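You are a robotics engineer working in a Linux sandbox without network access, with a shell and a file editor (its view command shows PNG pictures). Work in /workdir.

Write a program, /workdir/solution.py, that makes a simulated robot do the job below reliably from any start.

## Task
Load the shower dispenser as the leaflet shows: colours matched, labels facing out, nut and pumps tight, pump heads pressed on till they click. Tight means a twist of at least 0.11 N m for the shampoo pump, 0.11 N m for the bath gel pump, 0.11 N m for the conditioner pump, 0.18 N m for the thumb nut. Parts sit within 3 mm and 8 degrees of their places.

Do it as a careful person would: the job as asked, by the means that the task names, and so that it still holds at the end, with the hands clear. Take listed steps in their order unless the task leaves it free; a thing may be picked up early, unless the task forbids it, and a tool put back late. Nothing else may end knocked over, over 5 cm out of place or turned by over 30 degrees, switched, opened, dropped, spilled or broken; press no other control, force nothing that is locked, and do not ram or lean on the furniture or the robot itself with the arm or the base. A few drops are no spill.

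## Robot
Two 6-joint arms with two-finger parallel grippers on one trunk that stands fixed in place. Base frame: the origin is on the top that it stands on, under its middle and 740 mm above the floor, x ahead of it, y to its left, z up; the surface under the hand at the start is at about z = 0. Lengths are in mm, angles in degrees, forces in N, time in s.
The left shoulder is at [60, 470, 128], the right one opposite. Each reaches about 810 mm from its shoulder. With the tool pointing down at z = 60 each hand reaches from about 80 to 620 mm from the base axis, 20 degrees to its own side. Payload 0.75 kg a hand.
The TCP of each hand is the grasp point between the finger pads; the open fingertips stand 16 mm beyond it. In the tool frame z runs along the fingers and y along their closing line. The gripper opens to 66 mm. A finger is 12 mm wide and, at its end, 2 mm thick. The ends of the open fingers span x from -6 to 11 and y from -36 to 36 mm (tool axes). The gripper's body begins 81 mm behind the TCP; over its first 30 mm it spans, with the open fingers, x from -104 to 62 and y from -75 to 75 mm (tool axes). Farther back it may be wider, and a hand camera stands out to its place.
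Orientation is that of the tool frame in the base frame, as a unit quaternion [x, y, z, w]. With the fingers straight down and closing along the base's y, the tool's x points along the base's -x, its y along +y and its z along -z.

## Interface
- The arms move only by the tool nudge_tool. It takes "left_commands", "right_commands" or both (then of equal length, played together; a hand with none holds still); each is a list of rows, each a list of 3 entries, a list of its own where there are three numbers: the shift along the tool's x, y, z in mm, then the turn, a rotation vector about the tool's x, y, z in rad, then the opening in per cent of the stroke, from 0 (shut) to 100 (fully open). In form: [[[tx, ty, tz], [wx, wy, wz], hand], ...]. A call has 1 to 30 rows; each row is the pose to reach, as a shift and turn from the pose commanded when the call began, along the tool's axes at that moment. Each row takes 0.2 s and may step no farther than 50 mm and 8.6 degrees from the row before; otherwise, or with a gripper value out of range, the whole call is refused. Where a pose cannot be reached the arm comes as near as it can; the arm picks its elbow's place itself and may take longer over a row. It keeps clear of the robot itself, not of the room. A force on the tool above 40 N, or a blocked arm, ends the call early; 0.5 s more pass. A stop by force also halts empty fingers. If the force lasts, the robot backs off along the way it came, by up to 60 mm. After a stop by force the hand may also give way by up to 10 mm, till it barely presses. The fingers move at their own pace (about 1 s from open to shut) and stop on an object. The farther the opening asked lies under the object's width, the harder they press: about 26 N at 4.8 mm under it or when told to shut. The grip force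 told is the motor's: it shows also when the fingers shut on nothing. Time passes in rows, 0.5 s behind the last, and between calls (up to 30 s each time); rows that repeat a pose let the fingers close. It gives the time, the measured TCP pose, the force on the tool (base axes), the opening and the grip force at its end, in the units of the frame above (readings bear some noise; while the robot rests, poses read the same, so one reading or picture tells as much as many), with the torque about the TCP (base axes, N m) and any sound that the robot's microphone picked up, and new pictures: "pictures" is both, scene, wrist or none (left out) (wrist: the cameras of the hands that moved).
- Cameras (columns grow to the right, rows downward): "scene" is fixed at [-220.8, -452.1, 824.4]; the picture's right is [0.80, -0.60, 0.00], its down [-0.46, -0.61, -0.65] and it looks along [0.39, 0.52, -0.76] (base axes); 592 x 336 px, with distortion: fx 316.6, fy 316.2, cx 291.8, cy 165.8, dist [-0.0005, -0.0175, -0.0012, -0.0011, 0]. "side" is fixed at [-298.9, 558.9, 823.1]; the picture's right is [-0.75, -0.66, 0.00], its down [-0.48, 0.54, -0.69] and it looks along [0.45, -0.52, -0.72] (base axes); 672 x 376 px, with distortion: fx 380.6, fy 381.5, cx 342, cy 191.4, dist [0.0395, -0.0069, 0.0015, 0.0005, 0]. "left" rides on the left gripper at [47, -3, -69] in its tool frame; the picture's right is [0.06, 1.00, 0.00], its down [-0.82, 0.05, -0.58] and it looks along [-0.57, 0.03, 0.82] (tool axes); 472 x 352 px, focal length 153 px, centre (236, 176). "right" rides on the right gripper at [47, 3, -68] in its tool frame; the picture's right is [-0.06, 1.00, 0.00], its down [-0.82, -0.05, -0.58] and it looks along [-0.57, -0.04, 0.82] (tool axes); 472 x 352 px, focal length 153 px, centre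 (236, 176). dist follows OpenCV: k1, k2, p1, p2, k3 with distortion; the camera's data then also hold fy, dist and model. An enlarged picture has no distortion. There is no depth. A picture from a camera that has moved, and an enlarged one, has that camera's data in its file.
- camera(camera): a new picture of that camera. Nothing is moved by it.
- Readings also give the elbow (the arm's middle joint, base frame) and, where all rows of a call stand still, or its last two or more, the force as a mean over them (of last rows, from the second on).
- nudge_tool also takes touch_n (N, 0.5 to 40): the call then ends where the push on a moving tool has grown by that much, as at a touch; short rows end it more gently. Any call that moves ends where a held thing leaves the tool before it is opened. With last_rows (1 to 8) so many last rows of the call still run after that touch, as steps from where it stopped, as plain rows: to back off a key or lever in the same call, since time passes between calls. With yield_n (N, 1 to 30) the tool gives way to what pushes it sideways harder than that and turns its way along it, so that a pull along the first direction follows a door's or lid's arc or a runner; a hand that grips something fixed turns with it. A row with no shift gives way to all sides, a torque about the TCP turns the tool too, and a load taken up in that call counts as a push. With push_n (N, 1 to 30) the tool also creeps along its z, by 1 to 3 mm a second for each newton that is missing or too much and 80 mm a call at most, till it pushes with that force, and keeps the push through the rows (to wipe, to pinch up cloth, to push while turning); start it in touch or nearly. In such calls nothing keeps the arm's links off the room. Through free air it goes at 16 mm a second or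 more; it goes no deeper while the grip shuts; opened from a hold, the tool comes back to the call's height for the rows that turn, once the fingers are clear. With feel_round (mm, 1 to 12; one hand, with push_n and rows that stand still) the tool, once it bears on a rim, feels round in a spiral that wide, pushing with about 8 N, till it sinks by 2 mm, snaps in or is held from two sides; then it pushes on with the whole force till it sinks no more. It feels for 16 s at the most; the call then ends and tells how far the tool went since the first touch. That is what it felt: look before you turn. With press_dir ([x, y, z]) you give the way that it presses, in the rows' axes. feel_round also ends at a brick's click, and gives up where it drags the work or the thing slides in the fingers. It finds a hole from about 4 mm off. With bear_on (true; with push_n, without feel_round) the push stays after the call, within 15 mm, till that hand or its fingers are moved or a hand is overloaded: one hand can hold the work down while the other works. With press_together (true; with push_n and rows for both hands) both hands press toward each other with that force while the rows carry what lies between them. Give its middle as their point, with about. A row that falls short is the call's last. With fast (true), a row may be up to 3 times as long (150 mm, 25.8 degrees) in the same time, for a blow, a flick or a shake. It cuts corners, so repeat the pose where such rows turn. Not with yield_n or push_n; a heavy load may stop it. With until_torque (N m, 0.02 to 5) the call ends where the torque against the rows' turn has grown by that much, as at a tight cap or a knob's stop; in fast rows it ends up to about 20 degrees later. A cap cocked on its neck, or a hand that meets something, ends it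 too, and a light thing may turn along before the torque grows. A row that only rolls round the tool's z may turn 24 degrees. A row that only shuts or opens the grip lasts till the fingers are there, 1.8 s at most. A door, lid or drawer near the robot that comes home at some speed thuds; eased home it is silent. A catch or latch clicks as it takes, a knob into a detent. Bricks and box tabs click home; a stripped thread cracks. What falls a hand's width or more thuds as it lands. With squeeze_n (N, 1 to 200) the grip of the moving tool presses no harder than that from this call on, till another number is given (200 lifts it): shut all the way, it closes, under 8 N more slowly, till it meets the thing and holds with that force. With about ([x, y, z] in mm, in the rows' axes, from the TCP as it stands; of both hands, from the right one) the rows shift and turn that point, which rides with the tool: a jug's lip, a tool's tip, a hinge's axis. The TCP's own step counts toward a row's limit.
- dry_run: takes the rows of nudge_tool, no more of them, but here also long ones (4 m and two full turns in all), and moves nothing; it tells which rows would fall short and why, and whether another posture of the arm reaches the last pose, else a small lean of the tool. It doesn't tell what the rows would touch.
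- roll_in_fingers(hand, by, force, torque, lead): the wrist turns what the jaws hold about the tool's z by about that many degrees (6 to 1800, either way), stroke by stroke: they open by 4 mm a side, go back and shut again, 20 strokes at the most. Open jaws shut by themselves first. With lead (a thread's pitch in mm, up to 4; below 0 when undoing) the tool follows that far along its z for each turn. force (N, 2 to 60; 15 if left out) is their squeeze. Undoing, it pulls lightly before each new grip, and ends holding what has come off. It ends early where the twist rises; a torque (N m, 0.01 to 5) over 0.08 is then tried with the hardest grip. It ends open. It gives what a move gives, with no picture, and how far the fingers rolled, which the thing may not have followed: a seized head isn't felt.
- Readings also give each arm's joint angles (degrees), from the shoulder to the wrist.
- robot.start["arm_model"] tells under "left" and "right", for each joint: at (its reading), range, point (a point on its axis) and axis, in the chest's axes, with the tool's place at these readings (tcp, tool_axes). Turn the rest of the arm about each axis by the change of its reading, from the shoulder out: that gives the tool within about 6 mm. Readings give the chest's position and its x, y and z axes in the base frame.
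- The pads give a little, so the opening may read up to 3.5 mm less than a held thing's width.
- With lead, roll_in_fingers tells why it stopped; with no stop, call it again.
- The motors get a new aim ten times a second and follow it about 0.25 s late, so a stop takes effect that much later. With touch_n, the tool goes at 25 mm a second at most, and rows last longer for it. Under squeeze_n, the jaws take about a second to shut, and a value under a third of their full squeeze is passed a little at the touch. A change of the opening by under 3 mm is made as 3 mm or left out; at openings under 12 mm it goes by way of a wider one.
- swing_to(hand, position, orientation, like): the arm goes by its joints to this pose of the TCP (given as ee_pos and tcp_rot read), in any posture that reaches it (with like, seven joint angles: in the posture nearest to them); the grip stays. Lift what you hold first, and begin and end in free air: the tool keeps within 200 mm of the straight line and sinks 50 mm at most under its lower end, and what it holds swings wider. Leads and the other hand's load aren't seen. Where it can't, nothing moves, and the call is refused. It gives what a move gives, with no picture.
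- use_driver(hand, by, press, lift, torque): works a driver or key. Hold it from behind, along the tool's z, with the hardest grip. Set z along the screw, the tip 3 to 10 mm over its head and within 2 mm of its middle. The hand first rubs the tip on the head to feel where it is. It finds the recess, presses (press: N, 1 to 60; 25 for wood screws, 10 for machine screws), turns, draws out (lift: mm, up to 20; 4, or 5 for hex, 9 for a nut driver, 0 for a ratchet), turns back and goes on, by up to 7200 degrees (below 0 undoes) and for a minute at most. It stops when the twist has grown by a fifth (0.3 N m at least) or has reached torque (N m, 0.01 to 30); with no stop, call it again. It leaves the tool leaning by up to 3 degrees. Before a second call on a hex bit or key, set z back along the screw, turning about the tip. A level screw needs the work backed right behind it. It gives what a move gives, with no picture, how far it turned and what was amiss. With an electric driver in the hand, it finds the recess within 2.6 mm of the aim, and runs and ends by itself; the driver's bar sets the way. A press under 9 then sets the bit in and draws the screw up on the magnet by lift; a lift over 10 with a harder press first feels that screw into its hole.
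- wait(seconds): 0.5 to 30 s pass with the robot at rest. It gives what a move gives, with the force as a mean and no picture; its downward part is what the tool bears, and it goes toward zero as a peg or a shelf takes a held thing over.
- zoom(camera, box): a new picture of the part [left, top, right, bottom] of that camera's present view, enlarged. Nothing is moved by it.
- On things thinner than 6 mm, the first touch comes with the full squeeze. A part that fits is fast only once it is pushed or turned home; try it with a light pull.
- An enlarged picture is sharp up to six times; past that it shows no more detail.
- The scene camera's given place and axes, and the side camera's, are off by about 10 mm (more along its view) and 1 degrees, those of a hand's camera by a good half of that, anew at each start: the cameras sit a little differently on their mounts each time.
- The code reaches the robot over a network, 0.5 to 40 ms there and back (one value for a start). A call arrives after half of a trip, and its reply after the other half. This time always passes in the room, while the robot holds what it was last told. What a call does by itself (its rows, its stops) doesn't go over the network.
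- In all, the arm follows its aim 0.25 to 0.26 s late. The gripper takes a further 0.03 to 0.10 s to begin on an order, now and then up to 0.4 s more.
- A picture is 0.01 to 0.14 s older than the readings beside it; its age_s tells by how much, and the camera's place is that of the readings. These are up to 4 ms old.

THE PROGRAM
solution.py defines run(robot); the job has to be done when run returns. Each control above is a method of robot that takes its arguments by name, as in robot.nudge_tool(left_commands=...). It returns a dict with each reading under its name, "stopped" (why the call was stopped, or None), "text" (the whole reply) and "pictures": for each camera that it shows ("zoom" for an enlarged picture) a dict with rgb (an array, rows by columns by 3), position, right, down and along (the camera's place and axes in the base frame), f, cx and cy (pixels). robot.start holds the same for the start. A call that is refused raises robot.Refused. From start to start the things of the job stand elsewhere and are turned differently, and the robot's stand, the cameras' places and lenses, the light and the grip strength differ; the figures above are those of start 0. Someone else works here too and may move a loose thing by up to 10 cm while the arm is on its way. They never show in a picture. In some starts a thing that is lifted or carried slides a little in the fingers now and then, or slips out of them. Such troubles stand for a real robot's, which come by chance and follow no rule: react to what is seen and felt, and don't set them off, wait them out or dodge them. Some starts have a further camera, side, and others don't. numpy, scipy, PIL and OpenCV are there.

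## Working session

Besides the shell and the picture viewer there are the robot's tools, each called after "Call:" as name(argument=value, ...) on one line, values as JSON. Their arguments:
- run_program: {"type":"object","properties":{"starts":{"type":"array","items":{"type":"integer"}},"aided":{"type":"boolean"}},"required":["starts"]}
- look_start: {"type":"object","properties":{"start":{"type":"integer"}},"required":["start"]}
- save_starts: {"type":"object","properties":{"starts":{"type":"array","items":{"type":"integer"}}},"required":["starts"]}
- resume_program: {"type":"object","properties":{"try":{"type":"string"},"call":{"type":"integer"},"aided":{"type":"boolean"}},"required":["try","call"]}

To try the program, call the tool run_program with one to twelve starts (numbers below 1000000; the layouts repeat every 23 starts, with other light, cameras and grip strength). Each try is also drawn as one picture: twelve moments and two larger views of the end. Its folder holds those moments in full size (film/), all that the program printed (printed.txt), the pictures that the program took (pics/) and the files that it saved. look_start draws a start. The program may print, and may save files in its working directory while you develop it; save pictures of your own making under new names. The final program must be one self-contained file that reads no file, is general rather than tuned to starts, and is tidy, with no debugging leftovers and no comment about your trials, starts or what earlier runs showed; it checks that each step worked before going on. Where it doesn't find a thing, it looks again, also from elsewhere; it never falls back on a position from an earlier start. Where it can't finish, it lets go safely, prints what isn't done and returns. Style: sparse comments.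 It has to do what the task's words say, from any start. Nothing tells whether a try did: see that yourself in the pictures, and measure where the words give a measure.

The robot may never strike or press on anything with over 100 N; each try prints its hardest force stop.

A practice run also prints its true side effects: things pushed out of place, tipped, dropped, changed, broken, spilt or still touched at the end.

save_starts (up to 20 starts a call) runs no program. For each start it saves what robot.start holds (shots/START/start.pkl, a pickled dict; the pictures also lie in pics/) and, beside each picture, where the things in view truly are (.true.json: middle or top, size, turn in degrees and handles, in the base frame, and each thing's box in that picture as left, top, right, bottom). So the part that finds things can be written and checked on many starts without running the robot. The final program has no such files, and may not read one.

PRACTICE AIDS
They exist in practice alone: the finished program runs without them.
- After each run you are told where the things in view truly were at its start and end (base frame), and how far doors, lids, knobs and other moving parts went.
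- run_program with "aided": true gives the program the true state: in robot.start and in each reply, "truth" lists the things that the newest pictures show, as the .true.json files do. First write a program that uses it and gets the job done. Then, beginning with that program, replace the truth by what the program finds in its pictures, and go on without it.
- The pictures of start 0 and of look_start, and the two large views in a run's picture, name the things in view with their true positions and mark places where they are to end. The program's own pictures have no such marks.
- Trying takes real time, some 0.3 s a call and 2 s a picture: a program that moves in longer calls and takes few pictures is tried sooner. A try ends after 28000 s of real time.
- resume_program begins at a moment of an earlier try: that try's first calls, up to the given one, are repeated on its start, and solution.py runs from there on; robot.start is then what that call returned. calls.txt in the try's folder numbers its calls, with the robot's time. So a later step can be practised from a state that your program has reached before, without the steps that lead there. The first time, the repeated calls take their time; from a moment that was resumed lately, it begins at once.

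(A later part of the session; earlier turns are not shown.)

```bash
cd /workdir; cat src/arm.py; cat src/dev.py; cat tmp/wrap.py; cat tmp/lg.sh tmp/sum.sh tmp/pumps.sh
```

```text
from shapes import *


# ---------------------------------------------------------------- arms

UPPER, FORE, HAND, STROKE = np.array([59.55, 0, 300]), 300.0, 199.8, 66.0
LOWEST, HIGHEST = rad([-171, -100, 28, -100, 12, -171]), rad([171, 66, 172, 100, 122, 171])
FRICTION = rad([0.11, 0.7, 0.48, 0.12, 0.14, 0.17])
GIVE = rad([0.5, 0.25, 0.27, 0.5, 0.47, 0.5]) / 1000
WRIST_STIFFNESS = 0.157  # N m per degree


class Trouble(Exception):
    pass


def down(yaw, tilt=(0, 0)):
    """Fingers down; tilt is a turn about the tool's x and y."""
    return rz(yaw) @ ry(np.pi) @ rot([tilt[0], tilt[1], 0])


class Arm:
    """Joint readings plus their offsets are q; aim is what the motors were last told."""

    def __init__(self, robot, name):
        self.robot, self.name = robot, name
        self.side = 1 if name == 'left' else -1
        self.shoulder = np.array([60.0, 470.0 * self.side, 128.0])
        s = self.side
        self.mount = self.given_mount = pose([46.6, -3.0 * s, -68.6], Rotation.from_matrix(
            [[0.0597 * s, -0.8165, -0.5743], [0.9982, 0.0488 * s, 0.0345 * s], [0, -0.5752, 0.818]]).as_matrix())
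        self.offset, self.grip, self.lost, self.allowed = np.zeros(6), 100.0, True, {}
        self.held, self.grasp, self.hold, self.turn, self.drift, self.heard = None, None, pose(), pose(), pose(), ''
        self.table, self.lens = (0.07, 0.19, 4.9), Picture(robot.start['pictures'][name])
        self.read(robot.start)
        self.aim = self.motors.copy()

    def chain(self, q):
        s = -self.side
        R1 = rz(s * q[0])
        R2, R3 = R1 @ ry(q[1]), R1 @ ry(q[1] + q[2])
        R4 = R3 @ rz(s * q[3])
        R6 = R4 @ ry(q[4]) @ rz(s * q[5])
        elbow = self.shoulder + R2 @ UPPER
        wrist = elbow + R3[:, 2] * FORE
        axes = np.array([[0, 0, s], R1[:, 1], R1[:, 1], s * R3[:, 2], R4[:, 1], s * R6[:, 2]])
        return pose(wrist + R6[:, 2] * HAND, R6), axes, np.array([self.shoulder] * 2 + [elbow] + [wrist] * 3)

    def fk(self, q):
        return self.chain(q)[0]

    def jacobian(self, q, point=(0, 0, 0)):
        T, axes, pivots = self.chain(q)
        return np.vstack([np.cross(axes, apply(T, point) - pivots).T, axes.T])

    def ik(self, T):
        s, w = -self.side, T[:3, 3] - T[:3, 2] * HAND - self.shoulder
        a, r, upper, kink = np.arctan2(w[1], w[0]), norm(w[:2]), norm(UPPER), np.arctan2(UPPER[0], UPPER[2])
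        bend = np.arccos(np.clip((w @ w - upper ** 2 - FORE ** 2) / (2 * upper * FORE), -1, 1))
        q2 = np.arctan2(r, w[2]) - np.arctan2(FORE * np.sin(bend), upper + FORE * np.cos(bend)) - kink
        M = (rz(a) @ ry(q2 + bend + kink)).T @ T[:3, :3]
        return np.array([s * a, q2, bend + kink, s * np.arctan2(M[1, 2], M[0, 2]),
                         np.arccos(np.clip(M[2, 2], -1, 1)), s * np.arctan2(M[2, 1], -M[2, 0])])

    def slack(self, T):
        """Degrees by which the joints stay within their working range at this pose."""
        q = self.ik(T)
        return deg(min((q - LOWEST).min(), (HIGHEST - q).min()))

    def sag(self, q):
        T, axes, pivots = self.chain(q)
        levers = np.cross(pivots[3] + 110 * T[:3, 2] - pivots, [0, 0, -1.0])
        return (levers * axes).sum(1) * rad([0, 1.95, 1.55, 3.0, 2.0, 0]) / 1000

    def read(self, reply):
        n = self.name
        q = rad(np.delete(reply[n + '_joint angles'], 2))
        miss = gap(pose(reply[n + '_ee_pos'], Rotation.from_quat(reply[n + '_tcp_rot']).as_matrix()), self.fk(q))
        J, w = self.jacobian(q), 1 / np.square([0.06] * 3 + [rad(0.05)] * 3)
        self.motors = q + np.linalg.solve((J.T * w) @ J + np.eye(6) / rad(0.04) ** 2, (J.T * w) @ miss)
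        self.opening, self.squeeze, self.reply = reply[n + '_opening'], reply[n + '_gripper_force'], reply
        self.heard += str(reply.get('heard') or '')

    @property
    def q(self):
        return self.motors + self.offset

    @property
    def T(self):
        return self.fk(self.q)

    def strain(self):
        """How far each joint is held off its rest."""
        return self.motors - self.sag(self.motors) - self.aim

    def rows(self, aims):
        start = inv(self.fk(self.aim))
        return {self.name + '_commands': [[D[:3, 3].round(3).tolist(), rotvec(D[:3, :3]).round(6).tolist(), self.grip]
                                          for D in (start @ self.fk(q) for q in aims)]}

    def send(self, aims, grip=None, **options):
        """Play motor aims, one a row. A stop leaves the true aim unknown."""
        self.grip = self.grip if grip is None else float(np.clip(grip, 0, 100))
        for k in range(0, len(aims), 30):
            self.read(self.robot.nudge_tool(**self.rows(aims[k:k + 30]), **options))
            self.aim = np.array(aims[k:k + 30][-1])
            if self.reply['stopped'] or 'out of reach' in self.reply['text']:
                self.lose_aim()
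                return False
        return True

    def reaches(self, T):
        """Whether the robot, which keeps clear of its own body, lets the hand come down to this pose."""
        key = (T.round(2) + 0.0).tobytes()
        if key not in self.allowed:
            way = self.arc(self.raised(T, 260))
            way = way[::1 + len(way) // 28] + way[-1:] + [self.ik(shifted(T, rz(self.bearing(T[:3, 3])) @ [-2, 0, -4]))]
            text = self.robot.dry_run(**self.rows([q - self.offset - self.sag(q) for q in way]))['text']
            self.allowed[key] = 'no clear posture' not in text and 'another posture' not in text
        return self.allowed[key]

    def must(self, went):
        if not went:
            raise Trouble(f"the {self.name} arm was stopped: {self.reply['stopped'] or 'out of reach'}")

    def set_opening(self, opening):
        return self.send([self.aim], 100 * opening / STROKE)

    def lose_aim(self):
        self.aim, self.lost = self.motors - self.sag(self.motors), True

    def confirm_aim(self):
        """In free air: give the motors their aim as an absolute pose, since the rows only add up."""
        T = self.fk(self.aim)
        try:
            self.read(self.robot.swing_to(hand=self.name, position=T[:3, 3].round(2).tolist(), like=np.insert(deg(self.aim), 2, 0).tolist(),
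                                          orientation=Rotation.from_matrix(T[:3, :3]).as_quat().round(6).tolist()))
            self.lost = False
        except self.robot.Refused:
            self.lost = True

    def reset_aim(self):
        if self.lost:
            self.lose_aim()
            self.confirm_aim()

    def rows_to(self, start, aim, step):
        A, B = self.fk(start), self.fk(aim)
        n = max(1, int(np.ceil(norm(B[:3, 3] - A[:3, 3]) / step)), int(np.ceil(deg(norm(rotvec(A[:3, :3].T @ B[:3, :3]))) / 8.2)))
        return [start + (aim - start) * (k + 1) / n for k in range(n)]

    def follow(self, path, step=40.0, grip=None, **options):
        """Go through joint postures that lie close together, leading each joint by its friction."""
        aims, last, lead = [self.aim], self.q, -self.strain()
        for q in path:
            lead = np.clip(lead + 2 * (q - last), -FRICTION, FRICTION)
            aims += self.rows_to(aims[-1], q - self.offset - self.sag(q) + lead, step + 8)
            last = q
        return self.send(aims[1:], grip, **options)

    def line(self, goal, step=40.0, start=None):
        """Postures along the straight way to a pose."""
        A = self.T if start is None else start
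        d = gap(goal, A)
        n = max(1, int(np.ceil(norm(d[:3]) / step)), int(np.ceil(deg(norm(d[3:])) / 7)))
        return [self.ik(pose(A[:3, 3] + d[:3] * k / n, rot(d[3:] * k / n) @ A[:3, :3])) for k in range(1, n + 1)]

    def move(self, goal, step=40.0, grip=None, **options):
        return self.follow(self.line(goal, step), step, grip, **options)

    def polar(self, T):
        """Bearing, radius and height of the wrist, then the tool's yaw against that bearing and its tilt."""
        w = T[:3, 3] - T[:3, 2] * HAND - self.shoulder
        bearing = np.arctan2(w[1], w[0])
        x, y, z, s = Rotation.from_matrix(down(bearing).T @ T[:3, :3]).as_quat(canonical=True)
        yaw = -2 * np.arctan2(z, s)
        return np.array([bearing, norm(w[:2]), w[2], yaw, *rotvec(down(bearing + yaw).T @ T[:3, :3])[:2]])

    def unpolar(self, v):
        R = down(v[0] + v[3], v[4:])
        return pose(self.shoulder + rz(v[0]) @ [v[1], 0, v[2]] + R[:, 2] * HAND, R)

    def arc(self, goal, start=None, step=42.0):
        """Postures along a sweep round the shoulder."""
        a, b = self.polar(self.T if start is None else start), self.polar(goal)
        T = [self.unpolar(v) for v in np.linspace(a, b, 7)]
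        d = np.array([gap(A, B) for A, B in zip(T, T[1:])])
        n = max(1, int(np.ceil(6 * max(norm(d[:, :3], axis=1).max() / step, deg(norm(d[:, 3:], axis=1).max()) / 7.5))))
        return [self.ik(self.unpolar(v)) for v in np.linspace(a, b, n + 1)[1:]]

    def bearing(self, p):
        return np.arctan2(p[1] - self.shoulder[1], p[0] - self.shoulder[0])

    def above(self, T, rise):
        """The pose lifted; close to the arm's foot it also has to move outward."""
        outward = 0.3 * (norm(T[:2, 3] - self.shoulder[:2]) < 150)
        return shifted(T, rise * rz(self.bearing(T[:3, 3])) @ [outward, 0, 1])

    def raised(self, T, z):
        """The pose lifted to at least that height, and drawn in as far as it must be to reach it."""
        T = shifted(T, [0, 0, max(0, z - T[2, 3])])
        for _ in range(30):
            if self.ik(T)[2] > LOWEST[2]:
                break
            T = shifted(T, rz(self.bearing(T[:3, 3])) @ [-8, 0, 0])
        return T

    def lean_on(self, q, force, point=(0, 0, 0)):
        """The motors' aim that pushes with this force (base axes) at posture q."""
        torque = self.jacobian(q, point)[:3].T @ force
        return q - self.offset - self.sag(q) + GIVE * torque + FRICTION * np.tanh(torque / 300)

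    def rest_at(self, T):
        """Aim the motors, without any lead, at the place and axis of this pose; the last joint stays."""
        q = self.ik(T)
        return self.send(self.rows_to(self.aim, np.r_[(q - self.offset - self.sag(q))[:5], self.aim[5]], 10))

    def roll(self, angle, step=22.0, **options):
        """Turn the last joint alone to this angle; clockwise from above counts up."""
        aim = np.r_[self.aim[:5], -self.side * rad(angle)]
        return self.send(np.linspace(self.aim, aim, 2 + int(deg(abs(aim - self.aim)[5]) / step))[1:], **options)

    @property
    def rolled(self):
        return -self.side * deg(self.motors[5])

    @property
    def twist(self):
        return self.side * deg(self.strain()[5]) * WRIST_STIFFNESS

    def miss(self, goal, point=(0, 0, 0)):
        return gap(goal @ pose(point), self.T @ pose(point))

    def correct(self, goal, point=(0, 0, 0), scale=(0.3, 0.8, 0.7), rows=1):
        """One fine step; scale is the error that counts sideways, in height and in angle."""
        J, e = self.jacobian(self.q, point), self.miss(goal, point)
        w = 1 / np.square([scale[0], scale[0], scale[1]] + [rad(scale[2])] * 3)
        strain, best = self.strain(), None
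        for use in np.ndindex(2, 2, 2, 2, 2, 2):
            k = np.flatnonzero(use)
            dq = np.zeros(6)
            dq[k] = np.linalg.solve((J[:, k].T * w) @ J[:, k] + 1e-6 * np.eye(len(k)), (J[:, k].T * w) @ e)
            scatter = rad(0.07) + 0.12 * np.maximum(FRICTION + np.sign(dq) * strain, 0)
            cost = w @ (e - J @ dq) ** 2 + w @ (J[:, k] ** 2 @ scatter[k] ** 2)
            if best is None or cost < best[0]:
                best = cost, dq
        dq = self.want = best[1]
        lead = np.where(dq == 0, np.clip(-strain, -0.6 * FRICTION, 0.6 * FRICTION),
                        np.sign(dq) * np.clip(-strain * np.sign(dq), 0.9 * FRICTION, 2.2 * FRICTION))
        aim = self.motors + dq - self.sag(self.motors + dq) + lead
        return self.send([self.aim + (aim - self.aim) * (k + 1) / rows for k in range(rows)])

    def settle(self, goal, point=(0, 0, 0), side=0.6, height=1.0, angle=1.2, tries=8):
        for _ in range(tries):
            e = self.miss(goal, point)
            if norm(e[:2]) < side and abs(e[2]) < height and deg(norm(e[3:])) < angle:
                return True
            if not self.correct(goal, point, (side, height, angle), 1 + int(norm(e[:3]) / 15 + deg(norm(e[3:])) / 5)):
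                break
        return False

    def snap(self, P=None, pad=6):
        """A picture of this hand's camera, enlarged round the points if there are any."""
        if P is None:
            return self.picture(self.robot.camera(camera=self.name)['pictures'][self.name])
        self.lens.T, size = self.T @ self.mount, np.array([self.lens.w, self.lens.h])
        uv = np.clip(self.lens.project(P), 0, size)
        half = np.clip((np.ptp(uv, axis=0) / 2 + pad) / size, 1 / 12, 0.5).max() * size
        middle = np.clip((uv.min(0) + uv.max(0)) / 2, half, size - half)
        box = np.clip([middle - half, middle + half], 0, size).ravel().round(2).tolist()
        return self.picture(self.robot.zoom(camera=self.name, box=box)['pictures']['zoom'])

    def picture(self, data):
        pic = Picture(data, self.table)
        pic.arm, pic.motors, pic.opening = self, self.ik(pic.T @ inv(self.given_mount)), self.opening
        return self.place_picture(pic)

    def place_picture(self, pic):
        """Set the camera's place by the corrected joints and mount."""
        pic.tool = self.fk(pic.motors + self.offset)
        pic.T, pic.fingers = pic.tool @ self.mount, Thing(finger_shape(pic.opening), pic.tool, 'black')
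        return pic
import sys,os,time,pickle,json,traceback
import job,cell,find,calib,vis
from job import *
from devvis import draw
np.set_printoptions(suppress=True,linewidth=220,precision=2)
class Proxy:
    def __init__(s,robot,n=0): s._r=robot; s.start=robot.start; s.Refused=robot.Refused; s.n=n; s.t=0; s.truth={}; s.spent=0; s.calls=[]
    def __getattr__(s,n):
        f=getattr(s._r,n)
        def g(**k):
            s.n+=1; t0=time.time(); r=f(**k); s.spent+=time.time()-t0; s.t=r.get('time_s',s.t)
            for t in r.get('truth') or []: s.truth[t['name']]=t
            txt=r.get('text',''); s.calls.append((s.n,n,k,{a:b for a,b in r.items() if a not in('pictures','truth')}))
            extra=[l for l in txt.split('\n') if l and not l.startswith(('left','right','time','chest','picture','Picture'))]
            if n not in('zoom','camera') and (r.get('stopped') or (n!='dry_run' and 'out of reach' in txt) or 'sound' in txt or 'heard' in txt): log('  !',n,str(r.get('stopped'))[:90],[e for e in extra if not e.startswith('stopped')])
            return r
        return g
LOG=None; ROBOT=None; DEPTH=[0]; NP=[0]; SAVE=True; CK=True
def log(*a):
    global LOG
    if LOG is None: LOG=open('log.txt','w')
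    print('%4d %5.1f'%(ROBOT.n,ROBOT.t)+'  '*DEPTH[0],*a,file=LOG,flush=True)
def G(g): return '[%s | %s]'%(' '.join('%.1f'%v for v in g[:3]),' '.join('%.1f'%v for v in deg(g[3:])))
_fit=vis.fit
def tfit(things,pics,cov,pivot=None,others=(),rough=False,width=None):
    f=_fit(things,pics,cov,pivot,others,rough,width); NP[0]+=1; who=sys._getframe(1).f_code.co_name; who=sys._getframe(2).f_code.co_name if who=='refit' else who
    log('fit#%d'%NP[0],who,things[0].tint,'R' if rough else '','%.2f n%d'%(f.share,f.count),G(f.x),'sd',G(np.sqrt(np.diag(f.cov))))
    if SAVE:
        os.makedirs('fits',exist_ok=True)
        cv2.imwrite('fits/%03d.jpg'%NP[0],np.hstack([draw(p,[t.at(f.move@t.T) for t in things],others,1) for p in pics]),[1,88])
        if SAVE>1: pickle.dump(([(t.T,t.tint,t.shape) for t in things],[(np.uint8(p.rgb),p.T,p.f,p.centre,p.table) for p in pics],cov,pivot,[(o.T,o.tint,o.shape) for o in others],rough,f.x),open('fits/%03d.pkl'%NP[0],'wb'))
    return f
for m in(job,cell,find,calib,vis): m.fit=tfit
def show(x):
    if isinstance(x,(Part,Arm)): return x.name
    if isinstance(x,np.ndarray): return 'T(%s y%.0f l%.0f)'%(x[:3,3].round(1),deg(heading(x)),lean(x)) if x.shape==(4,4) else G(x) if x.shape==(6,) else str(x) if x.size<8 else '..'
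    if isinstance(x,SimpleNamespace): return '{'+', '.join(show(v) for v in list(vars(x).values())[:4])+'}'
    if isinstance(x,(tuple,list)): return '('+', '.join(show(v) for v in x[:4])+')'
    return '%.1f'%x if isinstance(x,float) else str(x)[:90] if isinstance(x,(str,int,bool,np.bool_,type(None),Exception)) else '..'
def trace(cls,name,after=None,head=True):
    f=getattr(cls,name)
    def g(self,*a,**k):
        if head: log('>',name,*map(show,a))
        DEPTH[0]+=head
        try: r=f(self,*a,**k)
        finally: DEPTH[0]-=head
        if after: log('<',name,after(self,r,*a,**k))
        return r
    setattr(cls,name,g)
SKIP='use route things nearest gaps stance seat tour base go look visit spot see_base park steps note mate dispenser label_signs plan regrip view locate room height screw_grip bear'.split()
for c in(Cell,Job):
    for n in list(vars(c)):
        if callable(vars(c)[n]) and not n.startswith('_') and n not in SKIP: trace(c,n,(lambda s,r,*a,**k:show(r)) if n in('plan_to_seat','slide_in','press','holds','screw') else None,n not in('home','look_in_hand','plan_to_seat'))
trace(Job,'home',lambda s,r,arm,*a,**k:'miss '+G(arm.miss(r,arm.hold[:3,3]))+' hold '+show(arm.hold)+' op %.1f'%arm.opening,False)
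trace(Cell,'spot',lambda s,r,p,*a,**k:p.name+' '+show(p.T),False)
trace(Cell,'go',lambda s,r,arm,goal,*a,**k:arm.name+' '+show(goal)+' q%s'%deg(arm.q).round(),False)
trace(Arm,'settle',lambda s,r,goal,point=(0,0,0),*a,**k:str(r)+' '+G(s.miss(goal,point)),False)
trace(Arm,'set_opening',lambda s,r,o:'%.1f -> %.1f %.0fN'%(o,s.opening,s.squeeze),False)
_correct=Arm.correct
def correct(s,goal,point=(0,0,0),*a,**k):
    e,q0,s0,a0=s.miss(goal,point),s.motors.copy(),s.strain(),s.aim.copy(); r=_correct(s,goal,point,*a,**k)
    if FINELOG: log('   fine',G(e),'want',deg(s.want),'got',deg(s.motors-q0),'s0',deg(s0),'s1',deg(s.strain()))
    return r
Arm.correct=correct; FINELOG=True
def truth(j,*names):
    j.robot.camera(camera='scene')
    for n,t in j.robot.truth.items():
        if any(k in n for k in names): log('TRUTH',n,t['centre'],'yaw',t['yaw']+90,'tilt',t['tilt'],t['foot_top_z'],{k:v for k,v in t.items() if k not in('name','centre','yaw','tilt','foot_top_z','box','size')})
def note(j,part,*a):
    arm=j.active
    t=[t for n,t in j.robot.truth.items() if part and n.endswith(part.name)]
    log('note',sys._getframe(1).f_code.co_name,*[np.round(np.asarray(x,float),2) for x in a],'tq',arm.reply[arm.name+'_torque'][2],'tw %.2f'%arm.twist,'F',arm.reply[arm.name+'_ft_force'],*(t and (t[0]['centre'],t[0]['foot_top_z'],t[0]['yaw']+90,t[0]['tilt'])))
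Job.note=note
def attach(j,robot):
    j.robot=robot
    for a in j.arms: a.robot=robot
def checkpoint(j,name):
    r=j.robot; attach(j,None)
    for p in j.shots+[q for x in j.parts.values() for q in x.shots]: p.masks={}
    for v in j.calib.views: v[0].masks={}
    try: pickle.dump((j,r.n),open(f'ck_{name}.pkl','wb'))
    finally: attach(j,r)
    log('== checkpoint',name,'call',r.n)
def begin(robot,resume=None,at=None):
    global ROBOT
    if resume:
        j,n=pickle.load(open(resume,'rb')); ROBOT=Proxy(robot,n); attach(j,ROBOT)
        for p in j.parts.values(): p.kind=KINDS[p.sort]; p.shape=p.kind.whole; p.tried=getattr(p,'tried',[])
        if at: ROBOT.n=at
        for a in j.arms: a.read(robot.start)
        return j
    ROBOT=Proxy(robot); return Job(ROBOT)

def main(robot,resume=None,at=None,only=None):
    t0=time.time(); j=begin(robot,resume,at); out='ok'
    try:
        if not resume: j.survey(); j.order=j.steps(); j.done=[]; CK and checkpoint(j,'survey')
        for p in j.order:
            if p in j.done or (only and p.sort not in only): continue
            j.do(p); j.done.append(p); log('== done',p.name); CK and checkpoint(j,p.sort+'_'+p.tint)
        j.park(j.active)
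    except Exception: log(traceback.format_exc()); out=traceback.format_exc()[-200:]
    pickle.dump(j.robot.calls,open('calls.pkl','wb'))
    print(out,'real',round(time.time()-t0),'in calls',round(j.robot.spent),time.strftime('%H:%M:%S',time.gmtime(t0)))
import sys; sys.path.insert(0,'/workdir/src')
import dev
from dev import *
dev.SAVE=1; dev.FINELOG=False
def run(robot):
    main(robot)
#!/bin/bash
# usage: lg.sh RUN [from-pattern]
f=$(ls -d /workdir/runs/$1* | tail -1)/log.txt
if [ -n "$2" ]; then sed -n "/$2/,\$p" $f; else cat $f; fi | grep -v 'look_in_hand.* R ' | grep -v '  fine ' | sed 's/ sd \[.*//; s/   */ /g' | cut -c1-${W:-220}
#!/bin/bash
# sum.sh RUN pattern
grep -E "${2:-note measure|> recover|  ! nudge|< holds|< press}" $(ls -d /workdir/runs/$1* | tail -1)/log.txt | sed 's/ F \[[^]]*\]//; s/   */ /g' | cut -c1-${W:-170}
#!/bin/bash
# per screw: stroke notes and final measure
for d in /workdir/runs/$1*; do echo "$(basename $d)"; awk '/> screw /{printf "   %s:", $5} /note stroke 0/{printf " S%.0f", $6} /< holds/{printf "%s", ($5=="True"?"T":"f")} /< screw/{s=1} s&&/note measure/{s=0; gsub(/[\[\]]/," "); printf "  h=%s\n", $8}' $d/log.txt | cut -c1-200; done
```

```bash
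cd /workdir; cat src/shapes.py src/find.py src/geo.py
```

```text
from vis import *


# ---------------------------------------------------------------- the parts

PITCH, FLOOR, RIM, SHOULDER, NECK, STUD_X, STUD_TOP, RACK_TOP = 60.0, 8.0, 34.8, 105.5, 126.0, 52.0, 129.0, 112.3


def hole(r, z, at=(0, 0), outline=False):
    return border(ring(r, z, at, 24), (0, 1), (-1, 0), outline)


def base_shape():
    """Origin under the middle pocket; the post stands at +x."""
    wide, long, top, rim, bore, low = 28.0, 88.1, RIM, 23.7, 22.0, RIM - 2.5
    solids = [block(-33, 69.1, -109.7, 109.7, 2, 9, 1), turned([(8.9, 9), (8.9, 113.5)], (STUD_X, 0)),
              turned([(2.8, 113.5), (2.8, STUD_TOP - 0.6), (2.2, STUD_TOP)], (STUD_X, 0))]
    solids += [turned([(4, 9), (4, 10.3)], (x, y)) for x in (-24.8, 60) for y in (-100.3, 100.3)]
    walls = [(bore, wide, 3 - long, long - 3), (3 - wide, wide - 3, PITCH + bore, long), (-wide, wide, bore, PITCH - bore)]
    for s in 1, -1:
        for box, bevel in zip(walls, (rim - bore) * np.array([[1, 0, 0, 0], [0, 0, 1, 0], [0, 0, 1, -1]])):
            solids.append(Solid(np.vstack([oblong(*box, FLOOR), oblong(*box, low), oblong(*(box + bevel), top)]) * [s, s, 1], False))
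    edges = border(ring(8.9, 113.5, (STUD_X, 0))) + border(ring(2.5, STUD_TOP, (STUD_X, 0), 12)) + border(oblong(-wide, wide, -long, long, top, 5))
    for y in -PITCH, 0, PITCH:
        edges += border(oblong(-rim, rim, y - rim, y + rim, top, 2), (0, 1), (-0.8, 0.6))
        edges += border(oblong(-bore, bore, y - bore, y + bore, low, 1.5), (-0.8, 0.6), (-1, 0))
    return Shape(solids, edges)


def bottle_shape():
    """The label is on the -x face."""
    levels = [(0, 1), (1, 0), (101, 0), (103.7, 0.75), (105.7, 2.8), (106.5, 5.6)]
    body = Solid(np.vstack([oblong(i - 21, 21 - i, i - 21, 21 - i, z, max(4.2 - i, 0.5)) for z, i in levels]))
    label = [np.array([-21.05, y, z]) for y, z in ((-16.3, 38.7), (16.3, 38.7), (16.3, 92.3), (-16.3, 92.3))]
    return Shape([body, turned([(11.7, 106.5), (11.7, NECK - 0.7), (11.2, NECK)])],
                 hole(8.9, NECK) + [(a, b, [-1, 0, 0], [-1, 0, 0], False) for a, b in zip(label, label[1:] + label[:1])])


def yoke_shape():
    """Origin under the middle hole; the tab points to +x."""
    tab = np.array([[20, -20, 5], [64, -11.9, 5], [64, 11.9, 5], [20, 20, 5]])
    loop = np.vstack([oblong(-20, 20, -88, 88, 5, 7.8), tab])
    edges = border(loop, outline=True) + border(loop - [0, 0, 5], (0, -1), (1, 0), True)
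    holes = [((0, y), 12.85) for y in (-PITCH, 0, PITCH)] + [((STUD_X, 0), 3.8)]
    for at, r in holes:
        edges += hole(r, 5, at, True) + border(ring(r, 0, at, 24), (0, -1), (-1, 0), True)
    return Shape([block(-20, 20, -88, 88, 0, 5, 7.8, False), Solid(np.vstack([tab, tab - [0, 0, 5]]), False)], edges, holes)


def head_shape():
    """The spout points to -x."""
    spout = [(x, y, z) for x, i in ((-10, 0), (-33, 0), (-34.2, 1)) for y, z, _ in oblong(i - 3.9, 3.9 - i, 13 + i, 19.9 - i, 0, 1.5 - i)]
    return Shape([turned([(12.1, 12.4), (12.6, 12.9), (12.6, 19), (10.6, 21)]), turned([(9.5, 0), (9.5, 12.4)]), Solid(spout)],
                 border(ring(10.6, 21), (0, 1), (0.7, 0.7)))


def finger_shape(opening):
    """Both fingers, in the tool frame."""
    solids, edges = [], []
    for s in 1, -1:
        tip, knuckle, root = ([np.array([2.4 + x, s * (opening / 2 + y), z]) for x, y in ((a, near), (b, far), (-b, far), (-a, near))]
                              for a, b, near, far, z in ((5.06, 5.06, 0, 1.5, 16), (16, 11.2, 3.07, 14.6, -14), (27, 20, 3.07, 22, -42)))
        solids += [Solid(tip + knuckle, False), Solid(knuckle + root + [p - [0, 0, 28] for p in root], False)]
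        inner, outer, front = [0, -s, 0], [0, s, 0.3], [1, 0, 0.3]
        edges += [(tip[1], knuckle[1], front, outer, True), (tip[0], tip[1], front, [0, 0, 1], True),
                  (tip[0], tip[3], inner, [0, 0, 1], True), (tip[3], knuckle[3], inner, [-1, 0, 0.3], True),
                  (tip[0], knuckle[0], inner, front, True)]
    return Shape(solids, edges)


BASE, BOTTLE, YOKE, HEAD = base_shape(), bottle_shape(), yoke_shape(), head_shape()
NUT = Shape([turned([(12.8, 5.2), (13.2, 5.7), (13.2, 14.7), (13, 15)]), turned([(7, 0), (7, 5.2)])], hole(3.3, 15) + border(ring(13, 15)))
COLLAR = Shape([turned([(15.5, 0), (15.6, 16.4), (14.58, 17.6)])], border(ring(14.58, 17.6), (0, 1), (0.7, 0.7)))
STEM = Shape([turned([(4.06, 17.6), (4.06, 34.7), (3.03, 35.7)]), turned([(7.54, -18.3), (7.54, 0)]), turned([(2.47, -102.3), (2.47, -18.3)])],
             border(ring(3.03, 35.7, n=16), (0, 1), (0.7, 0.7)))
RACK = Shape([block(-21.4, 21.4, -89, 89, 96, RACK_TOP, 1), block(-26, 26, -104, 104, 0, 3, 1)]
             + [block(-19.6, 19.6, y - 3.6, y + 3.6, 3, 96) for y in (-85.5, 85.5)],
             border(oblong(-21.4, 21.4, -89, 89, RACK_TOP)) + border(oblong(-26, 26, -104, 104, 3)))
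HAND_BODY = [block(-20, 20, -72, 72, -92, -70), block(-32, 22, -30, 30, -200, -92),
             block(-110, -30, -22, 22, -145, -95), block(40, 62, -8, 8, -86, -63)]
STAND = Shape([turned([(48, 0), (48, 25), (25, 60), (25, 110)]), Solid(np.vstack([ring(26, 90), ring(30, 600, (-177, 0))]))]
              + [turned(p, (60, y)) for y in (-470, 470) for p in ([(100, 0), (100, 8)], [(62, 0), (62, 165)])])
SHUNNED = Shape([turned([(106, 0), (106, 10), (84, 60), (84, 125), (72, 165)], (60, y)) for y in (-470, 470)])
BEHIND = Shape([Solid([(x, y, z) for x, z in ((150, 0), (285, 270), (500, 270), (500, 0)) for y in (-450, 450)])])


def skin(solids, step):
    """Points along the edges of convex pieces."""
    P = []
    for s in solids:
        for a, b in {tuple(sorted(e)) for f in ConvexHull(s.points).simplices for e in zip(f, np.roll(f, 1))}:
            P.append(np.linspace(s.points[a], s.points[b], 2 + int(norm(s.points[a] - s.points[b]) / step)))
    P = np.vstack(P)
    return P[np.unique((P / step * 2).round(), axis=0, return_index=True)[1]]


@functools.lru_cache
def hand_points(opening):
    fingers = finger_shape(opening).solids
    return np.vstack([skin(fingers[::2], 6), skin(fingers[1::2], 14), skin(HAND_BODY, 20)])
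from calib import *


# ---------------------------------------------------------------- finding things

def contrast(thing, pic, others=()):
    """How well the thing's colour fills its outline and ends there."""
    P, normal, outer = outline(thing, pic, [pic.fingers, *others], 1.5)
    if outer.sum() < 8:
        return None
    uv, normal, m = pic.project(P[outer])[None], normal[outer], pic.mask(thing.tint)
    reach = max(1.5, 0.14 * norm(uv[0].std(0)))
    return float((pic.sample(m, uv - reach * normal) - pic.sample(m, uv + reach * normal)).mean())


def in_view(pic, P, others=()):
    ok = pic.inside(pic.project(P), 5)
    for other in [pic.fingers, *others]:
        if ok.any():
            ok[ok] = ~other.hides(pic.eye, P[ok], 2)
    return ok


def candidates(thing, rest, pics, others):
    """Poses, resting so, that put the thing on a patch of its colour in most pictures."""
    P = apply(rest, thing.shape.cloud(70))
    core, size = P.mean(0), np.sqrt(2 * P.var(0).sum())
    spots = []
    for pic in pics:
        _, _, stats, middles = cv2.connectedComponentsWithStats(np.uint8(pic.mask(thing.tint) > 0.42))
        p = pic.on_level(middles[1:], core[2])
        area = stats[1:, 4] / (pic.f * size / np.maximum((p - pic.eye) @ pic.T[:3, 2], 1)) ** 2
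        p = p[(area > 0.2) & (area < 6) & (norm(p - pic.eye, axis=1) < 650) & (stats[1:, 4] > 5)]
        spots += list(p[in_view(pic, p, others)])
    if not spots:
        return
    spots, count = np.array(spots), len(P)
    P = np.vstack([P, apply(rest, thing.shape.cloud(50, 12, 24))])
    turns = np.array([rz(a) for a in rad(np.arange(0, 360, 15))])
    Q = spots[:, None, None] + ((P - core) @ turns.transpose(0, 2, 1))[None]
    cover, seen = np.zeros(Q.shape[:2]), np.full(len(spots), 0.7)
    for pic in pics:
        weight = in_view(pic, spots, others) * (350 / np.maximum(norm(spots - pic.eye, axis=1), 350)) ** 3
        m = pic.sample(pic.mask(thing.tint), pic.project(Q).reshape(len(spots), -1, 2)).reshape(Q.shape[:3])
        cover, seen = cover + weight[:, None] * (m[..., :count].mean(2) - 0.8 * m[..., count:].mean(2)), seen + weight
    cover /= seen[:, None]
    for _ in range(4):
        i, k = np.unravel_index(cover.argmax(), cover.shape)
        if cover[i, k] > 0.08:
            yield pose(spots[i] - turns[k] @ core, turns[k]) @ rest, spots[i], size
        cover[norm(spots - spots[i], axis=1) < size] = 0


def detect(thing, rests, pics, others=(), allowed=lambda T: True):
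    """The likeliest pose of a thing among its ways of resting, and a score for it (0 to 1)."""
    best = None, 0.0
    for T, spot, size in (c for rest in rests for c in candidates(thing, rest, pics, others)):
        near = sorted((p for p in pics if in_view(p, spot[None], others)[0]), key=lambda p: norm(p.eye - spot))[:4]
        x, _ = rough_fit([thing.at(T)], near, spread(3 + size / 6, 2, 0.3, 14), spot, others, 200)
        T = motion(x, spot) @ T
        scores = [c for c in (contrast(thing.at(T), p, others) for p in near) if c is not None]
        score = sum(scores) / (len(scores) + 0.5)
        if score > best[1] and allowed(T):
            best = T, score
    return best
import functools
import itertools
from types import SimpleNamespace

import cv2
import numpy as np
from scipy.spatial import ConvexHull, cKDTree
from scipy.spatial.transform import Rotation

rad, deg, norm = np.radians, np.degrees, np.linalg.norm


# ---------------------------------------------------------------- geometry

def rot(v):
    return cv2.Rodrigues(np.asarray(v, float))[0]


def rotvec(R):
    return Rotation.from_matrix(R).as_rotvec()


def rx(a):
    return rot([a, 0, 0])


def ry(a):
    return rot([0, a, 0])


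def rz(a):
    return rot([0, 0, a])


def pose(p=(0, 0, 0), R=None):
    T = np.eye(4)
    T[:3, 3] = p
    if R is not None:
        T[:3, :3] = R
    return T


def inv(T):
    return pose(-T[:3, :3].T @ T[:3, 3], T[:3, :3].T)


def apply(T, P):
    return np.asarray(P, float) @ T[:3, :3].T + T[:3, 3]


def shifted(T, d):
    return pose(T[:3, 3] + d, T[:3, :3])


def motion(x, pivot):
    """Shift x[:3] and turn x[3:] about the pivot, as a transform."""
    R = rot(x[3:])
    return pose(pivot + x[:3] - R @ pivot, R)


def gap(A, B):
    """Shift and turn that take pose B to pose A."""
    return np.r_[A[:3, 3] - B[:3, 3], rotvec(A[:3, :3] @ B[:3, :3].T)]


def skew(v):
    return np.array([[0, -v[2], v[1]], [v[2], 0, -v[0]], [-v[1], v[0], 0]])


def lever(d):
    """Refers a small shift and turn to a point that lies d farther on."""
    A = np.eye(6)
    A[:3, 3:] = -skew(d)
    return A


def spread(xy, z, tilt, turn):
    return np.diag(np.square([xy, xy, z, rad(tilt), rad(tilt), rad(turn)]))


def heading(T):
    return np.arctan2(T[1, 0], T[0, 0])


def lean(T):
    return deg(np.arccos(np.clip(T[2, 2], -1, 1)))


def wrap(a):
    return (a + np.pi) % (2 * np.pi) - np.pi


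def ramp(x, lo, hi):
    return np.clip((x - lo) / (hi - lo), 0, 1)
```

```bash
cd /workdir; tmp/pumps.sh 036; for s in 1 4 7 10; do echo "=== $s"; cat runs/036_start$s/printed.txt | cut -c1-200; done
```

```text
036_start1
   nut: S2160T  h=-0.08
   shampoo: S970f S1007   shampoo: S1033T  h=1.84
   shampoo: S936f S974f S1017f S1055T  h=1.38
   shampoo: S990f S1030f S1069T  h=1.22
   bath: S910f S1162T  h=0.64
   conditioner: S1149T  h=0.54
036_start10
   nut: S2185T  h=-0.26
036_start14
   nut: S2197T  h=-0.19
   shampoo: S897f S947f S987f S1164T  h=0.65
   bath: S1153T  h=0.57
   conditioner: S1085T  h=0.86
036_start2
   nut: S2187T  h=-0.11
   shampoo: S921f S1179T  h=0.64
   bath: S1156T  h=0.59
   conditioner: S897f S1144T  h=0.63
036_start22
   nut: S2183T  h=-0.08
   shampoo: S1161T  h=1.39
   shampoo: S987T  h=0.58
   bath: S1166T  h=0.6
   conditioner: S1170T  h=0.37
036_start4
   nut: S2185T  h=-0.05
   shampoo: S1151T  h=0.26
   bath: S906f S947f S1004f S1042T  h=2.09
   bath: S903f S942f S1001f S1055T  h=1.04
   conditioner: S897f S960f S1022f S1075T  h=0.86
036_start7
036_start9
   nut: S2181T  h=-0.73
   shampoo: S1166T  h=0.69
   bath: S1118T  h=0.52
   conditioner: S1145T  h=0.36
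=== 1
the right arm was stopped: stopped in row 1 (right hand): the held thing left the tool; the commanded pose is now the measured one; trying again
the shampoo pump is not tight; trying again
the shampoo pump is not tight; trying again
the right arm was stopped: out of reach; trying again
the right arm was stopped: stopped in row 3 (right hand): the force on the tool passed its limit at 40 N (the readings are from after the stop); the commanded pose is now the measured one; trying agai
the right arm was stopped: stopped in row 3 (right hand): the force on the tool passed its limit at 54 N (the readings are from after the stop); the commanded pose is now the measured one; trying agai
the right arm was stopped: stopped in row 3 (right hand): the force on the tool passed its limit at 40 N (the readings are from after the stop); the commanded pose is now the measured one; trying agai
the right arm was stopped: out of reach; trying again
the right arm was stopped: out of reach; trying again
the right arm was stopped: out of reach; trying again
the right arm was stopped: out of reach; trying again
: r=f(self,*a,**k)
           ~^^^^^^^^^^^^^
  File "/workdir/src/job.py", line 470, in do
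    raise Trouble(f'the {part.name} could not be fitted')
arm.Trouble: the bath gel head could not be fitted
 real 1652 in calls 1460 18:21:47
=== 4
the bath gel pump is not tight; trying again
the right arm was stopped: out of reach; trying again
the right arm was stopped: out of reach; trying again
the right arm was stopped: out of reach; trying again
the right arm was stopped: out of reach; trying again
the right arm was stopped: out of reach; trying again
the right arm was stopped: out of reach; trying again
the right arm was stopped: out of reach; trying again
the right arm was stopped: out of reach; trying again
: r=f(self,*a,**k)
           ~^^^^^^^^^^^^^
  File "/workdir/src/job.py", line 470, in do
    raise Trouble(f'the {part.name} could not be fitted')
arm.Trouble: the bath gel head could not be fitted
 real 1925 in calls 1693 18:21:47
=== 7
the bath gel bottle does not go in; trying again
the label of the shampoo bottle does not face out; trying again
the label of the shampoo bottle does not face out; trying again
the label of the shampoo bottle does not face out; trying again
the shampoo bottle is not on its seat; trying again
the label of the shampoo bottle does not face out; trying again
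the label of the shampoo bottle does not face out; trying again
the yoke is not where it was; trying again
no hand can bring the yoke to its place; trying again
the left arm was stopped: out of reach; trying again
no hand can bring the yoke to its place; trying again
no hand can bring the yoke to its place; trying again
no hand can bring the yoke to its place; trying again
no hand can bring the yoke to its place; trying again
no hand can bring the yoke to its place; trying again
g
    try: r=f(self,*a,**k)
           ~^^^^^^^^^^^^^
  File "/workdir/src/job.py", line 470, in do
    raise Trouble(f'the {part.name} could not be fitted')
arm.Trouble: the yoke could not be fitted
 real 1616 in calls 1389 18:21:23
=== 10
no hand can bring the shampoo pump to its place; trying again
the left arm was stopped: stopped in row 9 (left hand): the force on the tool passed its limit at 40 N (the readings are from after the stop); the commanded pose is now the measured one; trying again
the shampoo pump is not where it was; trying again
the shampoo pump is not where it was; trying again
the right arm was stopped: stopped in row 13 (right hand): the arm was blocked (hand on something outside); the commanded pose is now the measured one; trying again
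the right arm was stopped: stopped in row 7 (right hand): the force on the tool passed its limit at 40 N (the readings are from after the stop); the commanded pose is now the measured one; trying agai
the right arm was stopped: stopped in row 2 (right hand): the force on the tool passed its limit at 40 N (the readings are from after the stop); the commanded pose is now the measured one; trying agai
the right arm was stopped: stopped in row 2 (right hand): the force on the tool passed its limit at 40 N (the readings are from after the stop); the commanded pose is now the measured one; trying agai
y: r=f(self,*a,**k)
           ~^^^^^^^^^^^^^
  File "/workdir/src/job.py", line 470, in do
    raise Trouble(f'the {part.name} could not be fitted')
arm.Trouble: the shampoo pump could not be fitted
 real 665 in calls 537 18:21:24
```

```bash
cd /workdir; W=200 tmp/lg.sh 036_start4 '> do bath gel head' | grep -v 'fit#' | head -70
```

```text
1215 1093.1 > do bath gel head
1215 1093.1 > load bath gel head
1215 1093.1 > bring bath gel head
1215 1093.1 > inspect bath gel head
1217 1098.7 < go right T([ -4.9 -296.1 145.6] y-69 l180) q[110. -32. 135. -0. 76. -0.]
1240 1098.7 < plan_to_seat None
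1240 1098.7 > relay bath gel head
1248 1098.7 < plan_to_seat {1.2, right, {T([-2.1 1.2 24. ] y-30 l180), 25.2, 7, T([0. 0. 0.] y0 l0)}, T([0. 0. 0.] y0 l0)}
1248 1098.7 > take right bath gel head {T([-2.1 1.2 26. ] y-30 l180), 25.2, 9, T([ 0. -17.1 0.5] y0 l20)}
1250 1106.4 < go right T([ 8.8 -322.2 62.7] y-1 l160) q[103. -13. 142. 5. 72. -78.]
1252 1107.2 < settle True [-0.3 1.0 -0.0 | 0.4 0.1 0.3]
1254 1108.0 ! nudge_tool None []
1254 1108.0 > recover bath gel head the right arm was stopped: out of reach
1255 1108.7 < set_opening 65.4 -> 65.4 0N
1256 1109.9 > load bath gel head
1256 1109.9 > bring bath gel head
1256 1109.9 > inspect bath gel head
1259 1114.0 < go right T([ -4.7 -296.6 141.8] y-69 l180) q[110. -32. 135. -0. 76. -1.]
1282 1114.0 < plan_to_seat None
1282 1114.0 > relay bath gel head
1290 1114.0 < plan_to_seat {1.2, right, {T([-2.1 1.2 24. ] y-30 l180), 25.2, 7, T([0. 0. 0.] y0 l0)}, T([0. 0. 0.] y0 l0)}
1290 1114.0 > take right bath gel head {T([ 2.9 2.6 25.4] y-138 l170), 25.2, 9, T([0. 9.9 0.2] y0 l12)}
1292 1121.4 < go right T([ -1.5 -321.3 62.4] y-109 l164) q[115. -15. 143. -2. 69. 45.]
1294 1122.3 < settle True [-0.1 0.7 0.8 | 0.1 -0.2 -0.0]
1297 1124.0 < settle True [-0.6 0.6 -0.7 | -0.6 -0.2 0.0]
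1300 1125.9 < settle True [-0.2 -0.2 -0.5 | -0.4 -0.2 0.2]
1301 1127.2 < set_opening 0.0 -> 24.0 23N
1303 1128.4 > set_down right T([ 20. -120. 0.] y-0 l0)
1304 1131.3 ! nudge_tool None []
1304 1131.3 > recover bath gel head the right arm was stopped: out of reach
1305 1132.0 < set_opening 0.0 -> 24.0 24N
1306 1133.2 > set_down right T([ 12.3 -338.5 -1. ] y28 l0)
1309 1137.3 < go right T([ 11.5 -333.1 65.5] y-112 l163) q[114. -19. 145. -3. 71. 45.]
1311 1138.1 < settle True [-0.1 0.3 -0.1 | 0.2 0.1 -0.1]
1314 1140.7 < settle True [0.3 -0.7 -0.5 | -0.4 -0.4 -0.3]
1315 1141.8 > let_go right
1317 1143.4 < set_opening 33.2 -> 33.0 0N
1318 1144.6 > load bath gel head
1318 1144.6 > bring bath gel head
1318 1144.6 > inspect bath gel head
1320 1147.1 < go right T([ -1.5 -295.6 142.3] y-70 l180) q[109. -32. 136. 0. 76. -1.]
1341 1147.1 < plan_to_seat None
1341 1147.1 > relay bath gel head
1368 1147.1 < plan_to_seat {1.2, right, {T([-2.1 1.2 24. ] y-30 l180), 25.2, 7, T([0. 0. 0.] y0 l0)}, T([0. 0. 0.] y0 l0)}
1368 1147.1 > take right bath gel head {T([-0.6 -0.5 26.3] y42 l170), 25.2, 9, T([ 0. -17.1 0.5] y0 l20)}
1370 1158.9 < go right T([ -9.2 -325.4 63. ] y71 l157) q[ 122. -11. 140. -5. 74. -128.]
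1374 1161.2 < settle True [0.5 0.3 -1.2 | -0.6 -0.0 0.1]
1377 1163.0 < settle True [0.1 -0.5 0.4 | -0.9 -0.3 0.2]
1381 1165.1 ! nudge_tool stopped in row 1 (right hand): the force on the tool passed its limit at 40 N (the reading ['stops so far: 1, the hardest at 40 N']
1381 1165.1 < settle False [1.5 -1.5 -2.7 | -0.2 -0.4 -0.4]
1382 1166.4 < set_opening 0.0 -> 23.7 24N
1384 1167.6 > set_down right T([ 20. -120. 0.] y-0 l0)
1386 1171.0 ! nudge_tool None ['stops so far: 1, the hardest at 40 N']
1386 1171.0 > recover bath gel head the right arm was stopped: out of reach
1387 1171.8 < set_opening 0.0 -> 23.7 24N
1388 1172.9 > set_down right T([ 13.5 -342.2 -0.9] y29 l1)
1391 1176.8 < go right T([ 10.7 -336.8 67.4] y62 l157) q[ 117. -15. 143. -5. 75. -124.]
1393 1177.6 < settle True [0.8 0.4 -0.6 | -0.2 0.0 -0.1]
1398 1181.8 < settle False [-0.3 -0.3 -0.3 | 0.7 0.4 0.0]
1399 1182.9 > let_go right
1401 1184.5 < set_opening 33.2 -> 33.6 0N
1402 1185.7 > load bath gel head
1402 1185.7 > bring bath gel head
1402 1185.7 > inspect bath gel head
1404 1191.0 < go right T([ -0.7 -299.3 142.4] y-70 l180) q[110. -33. 136. 0. 76. -1.]
1424 1191.0 < plan_to_seat None
1424 1191.0 > relay bath gel head
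1463 1191.0 < plan_to_seat {1.2, right, {T([-2.1 1.2 24. ] y-30 l180), 25.2, 7, T([0. 0. 0.] y0 l0)}, T([0. 0. 0.] y0 l0)}
1463 1191.0 > take right bath gel head {T([-4.6 2.7 24.6] y-30 l160), 25.2, 9, T([ 0. -17.1 0.5] y0 l20)}
1465 1202.1 < go right T([ 8.8 -326.2 61.5] y-1 l151) q[118. -7. 139. -7. 77. -54.]
```

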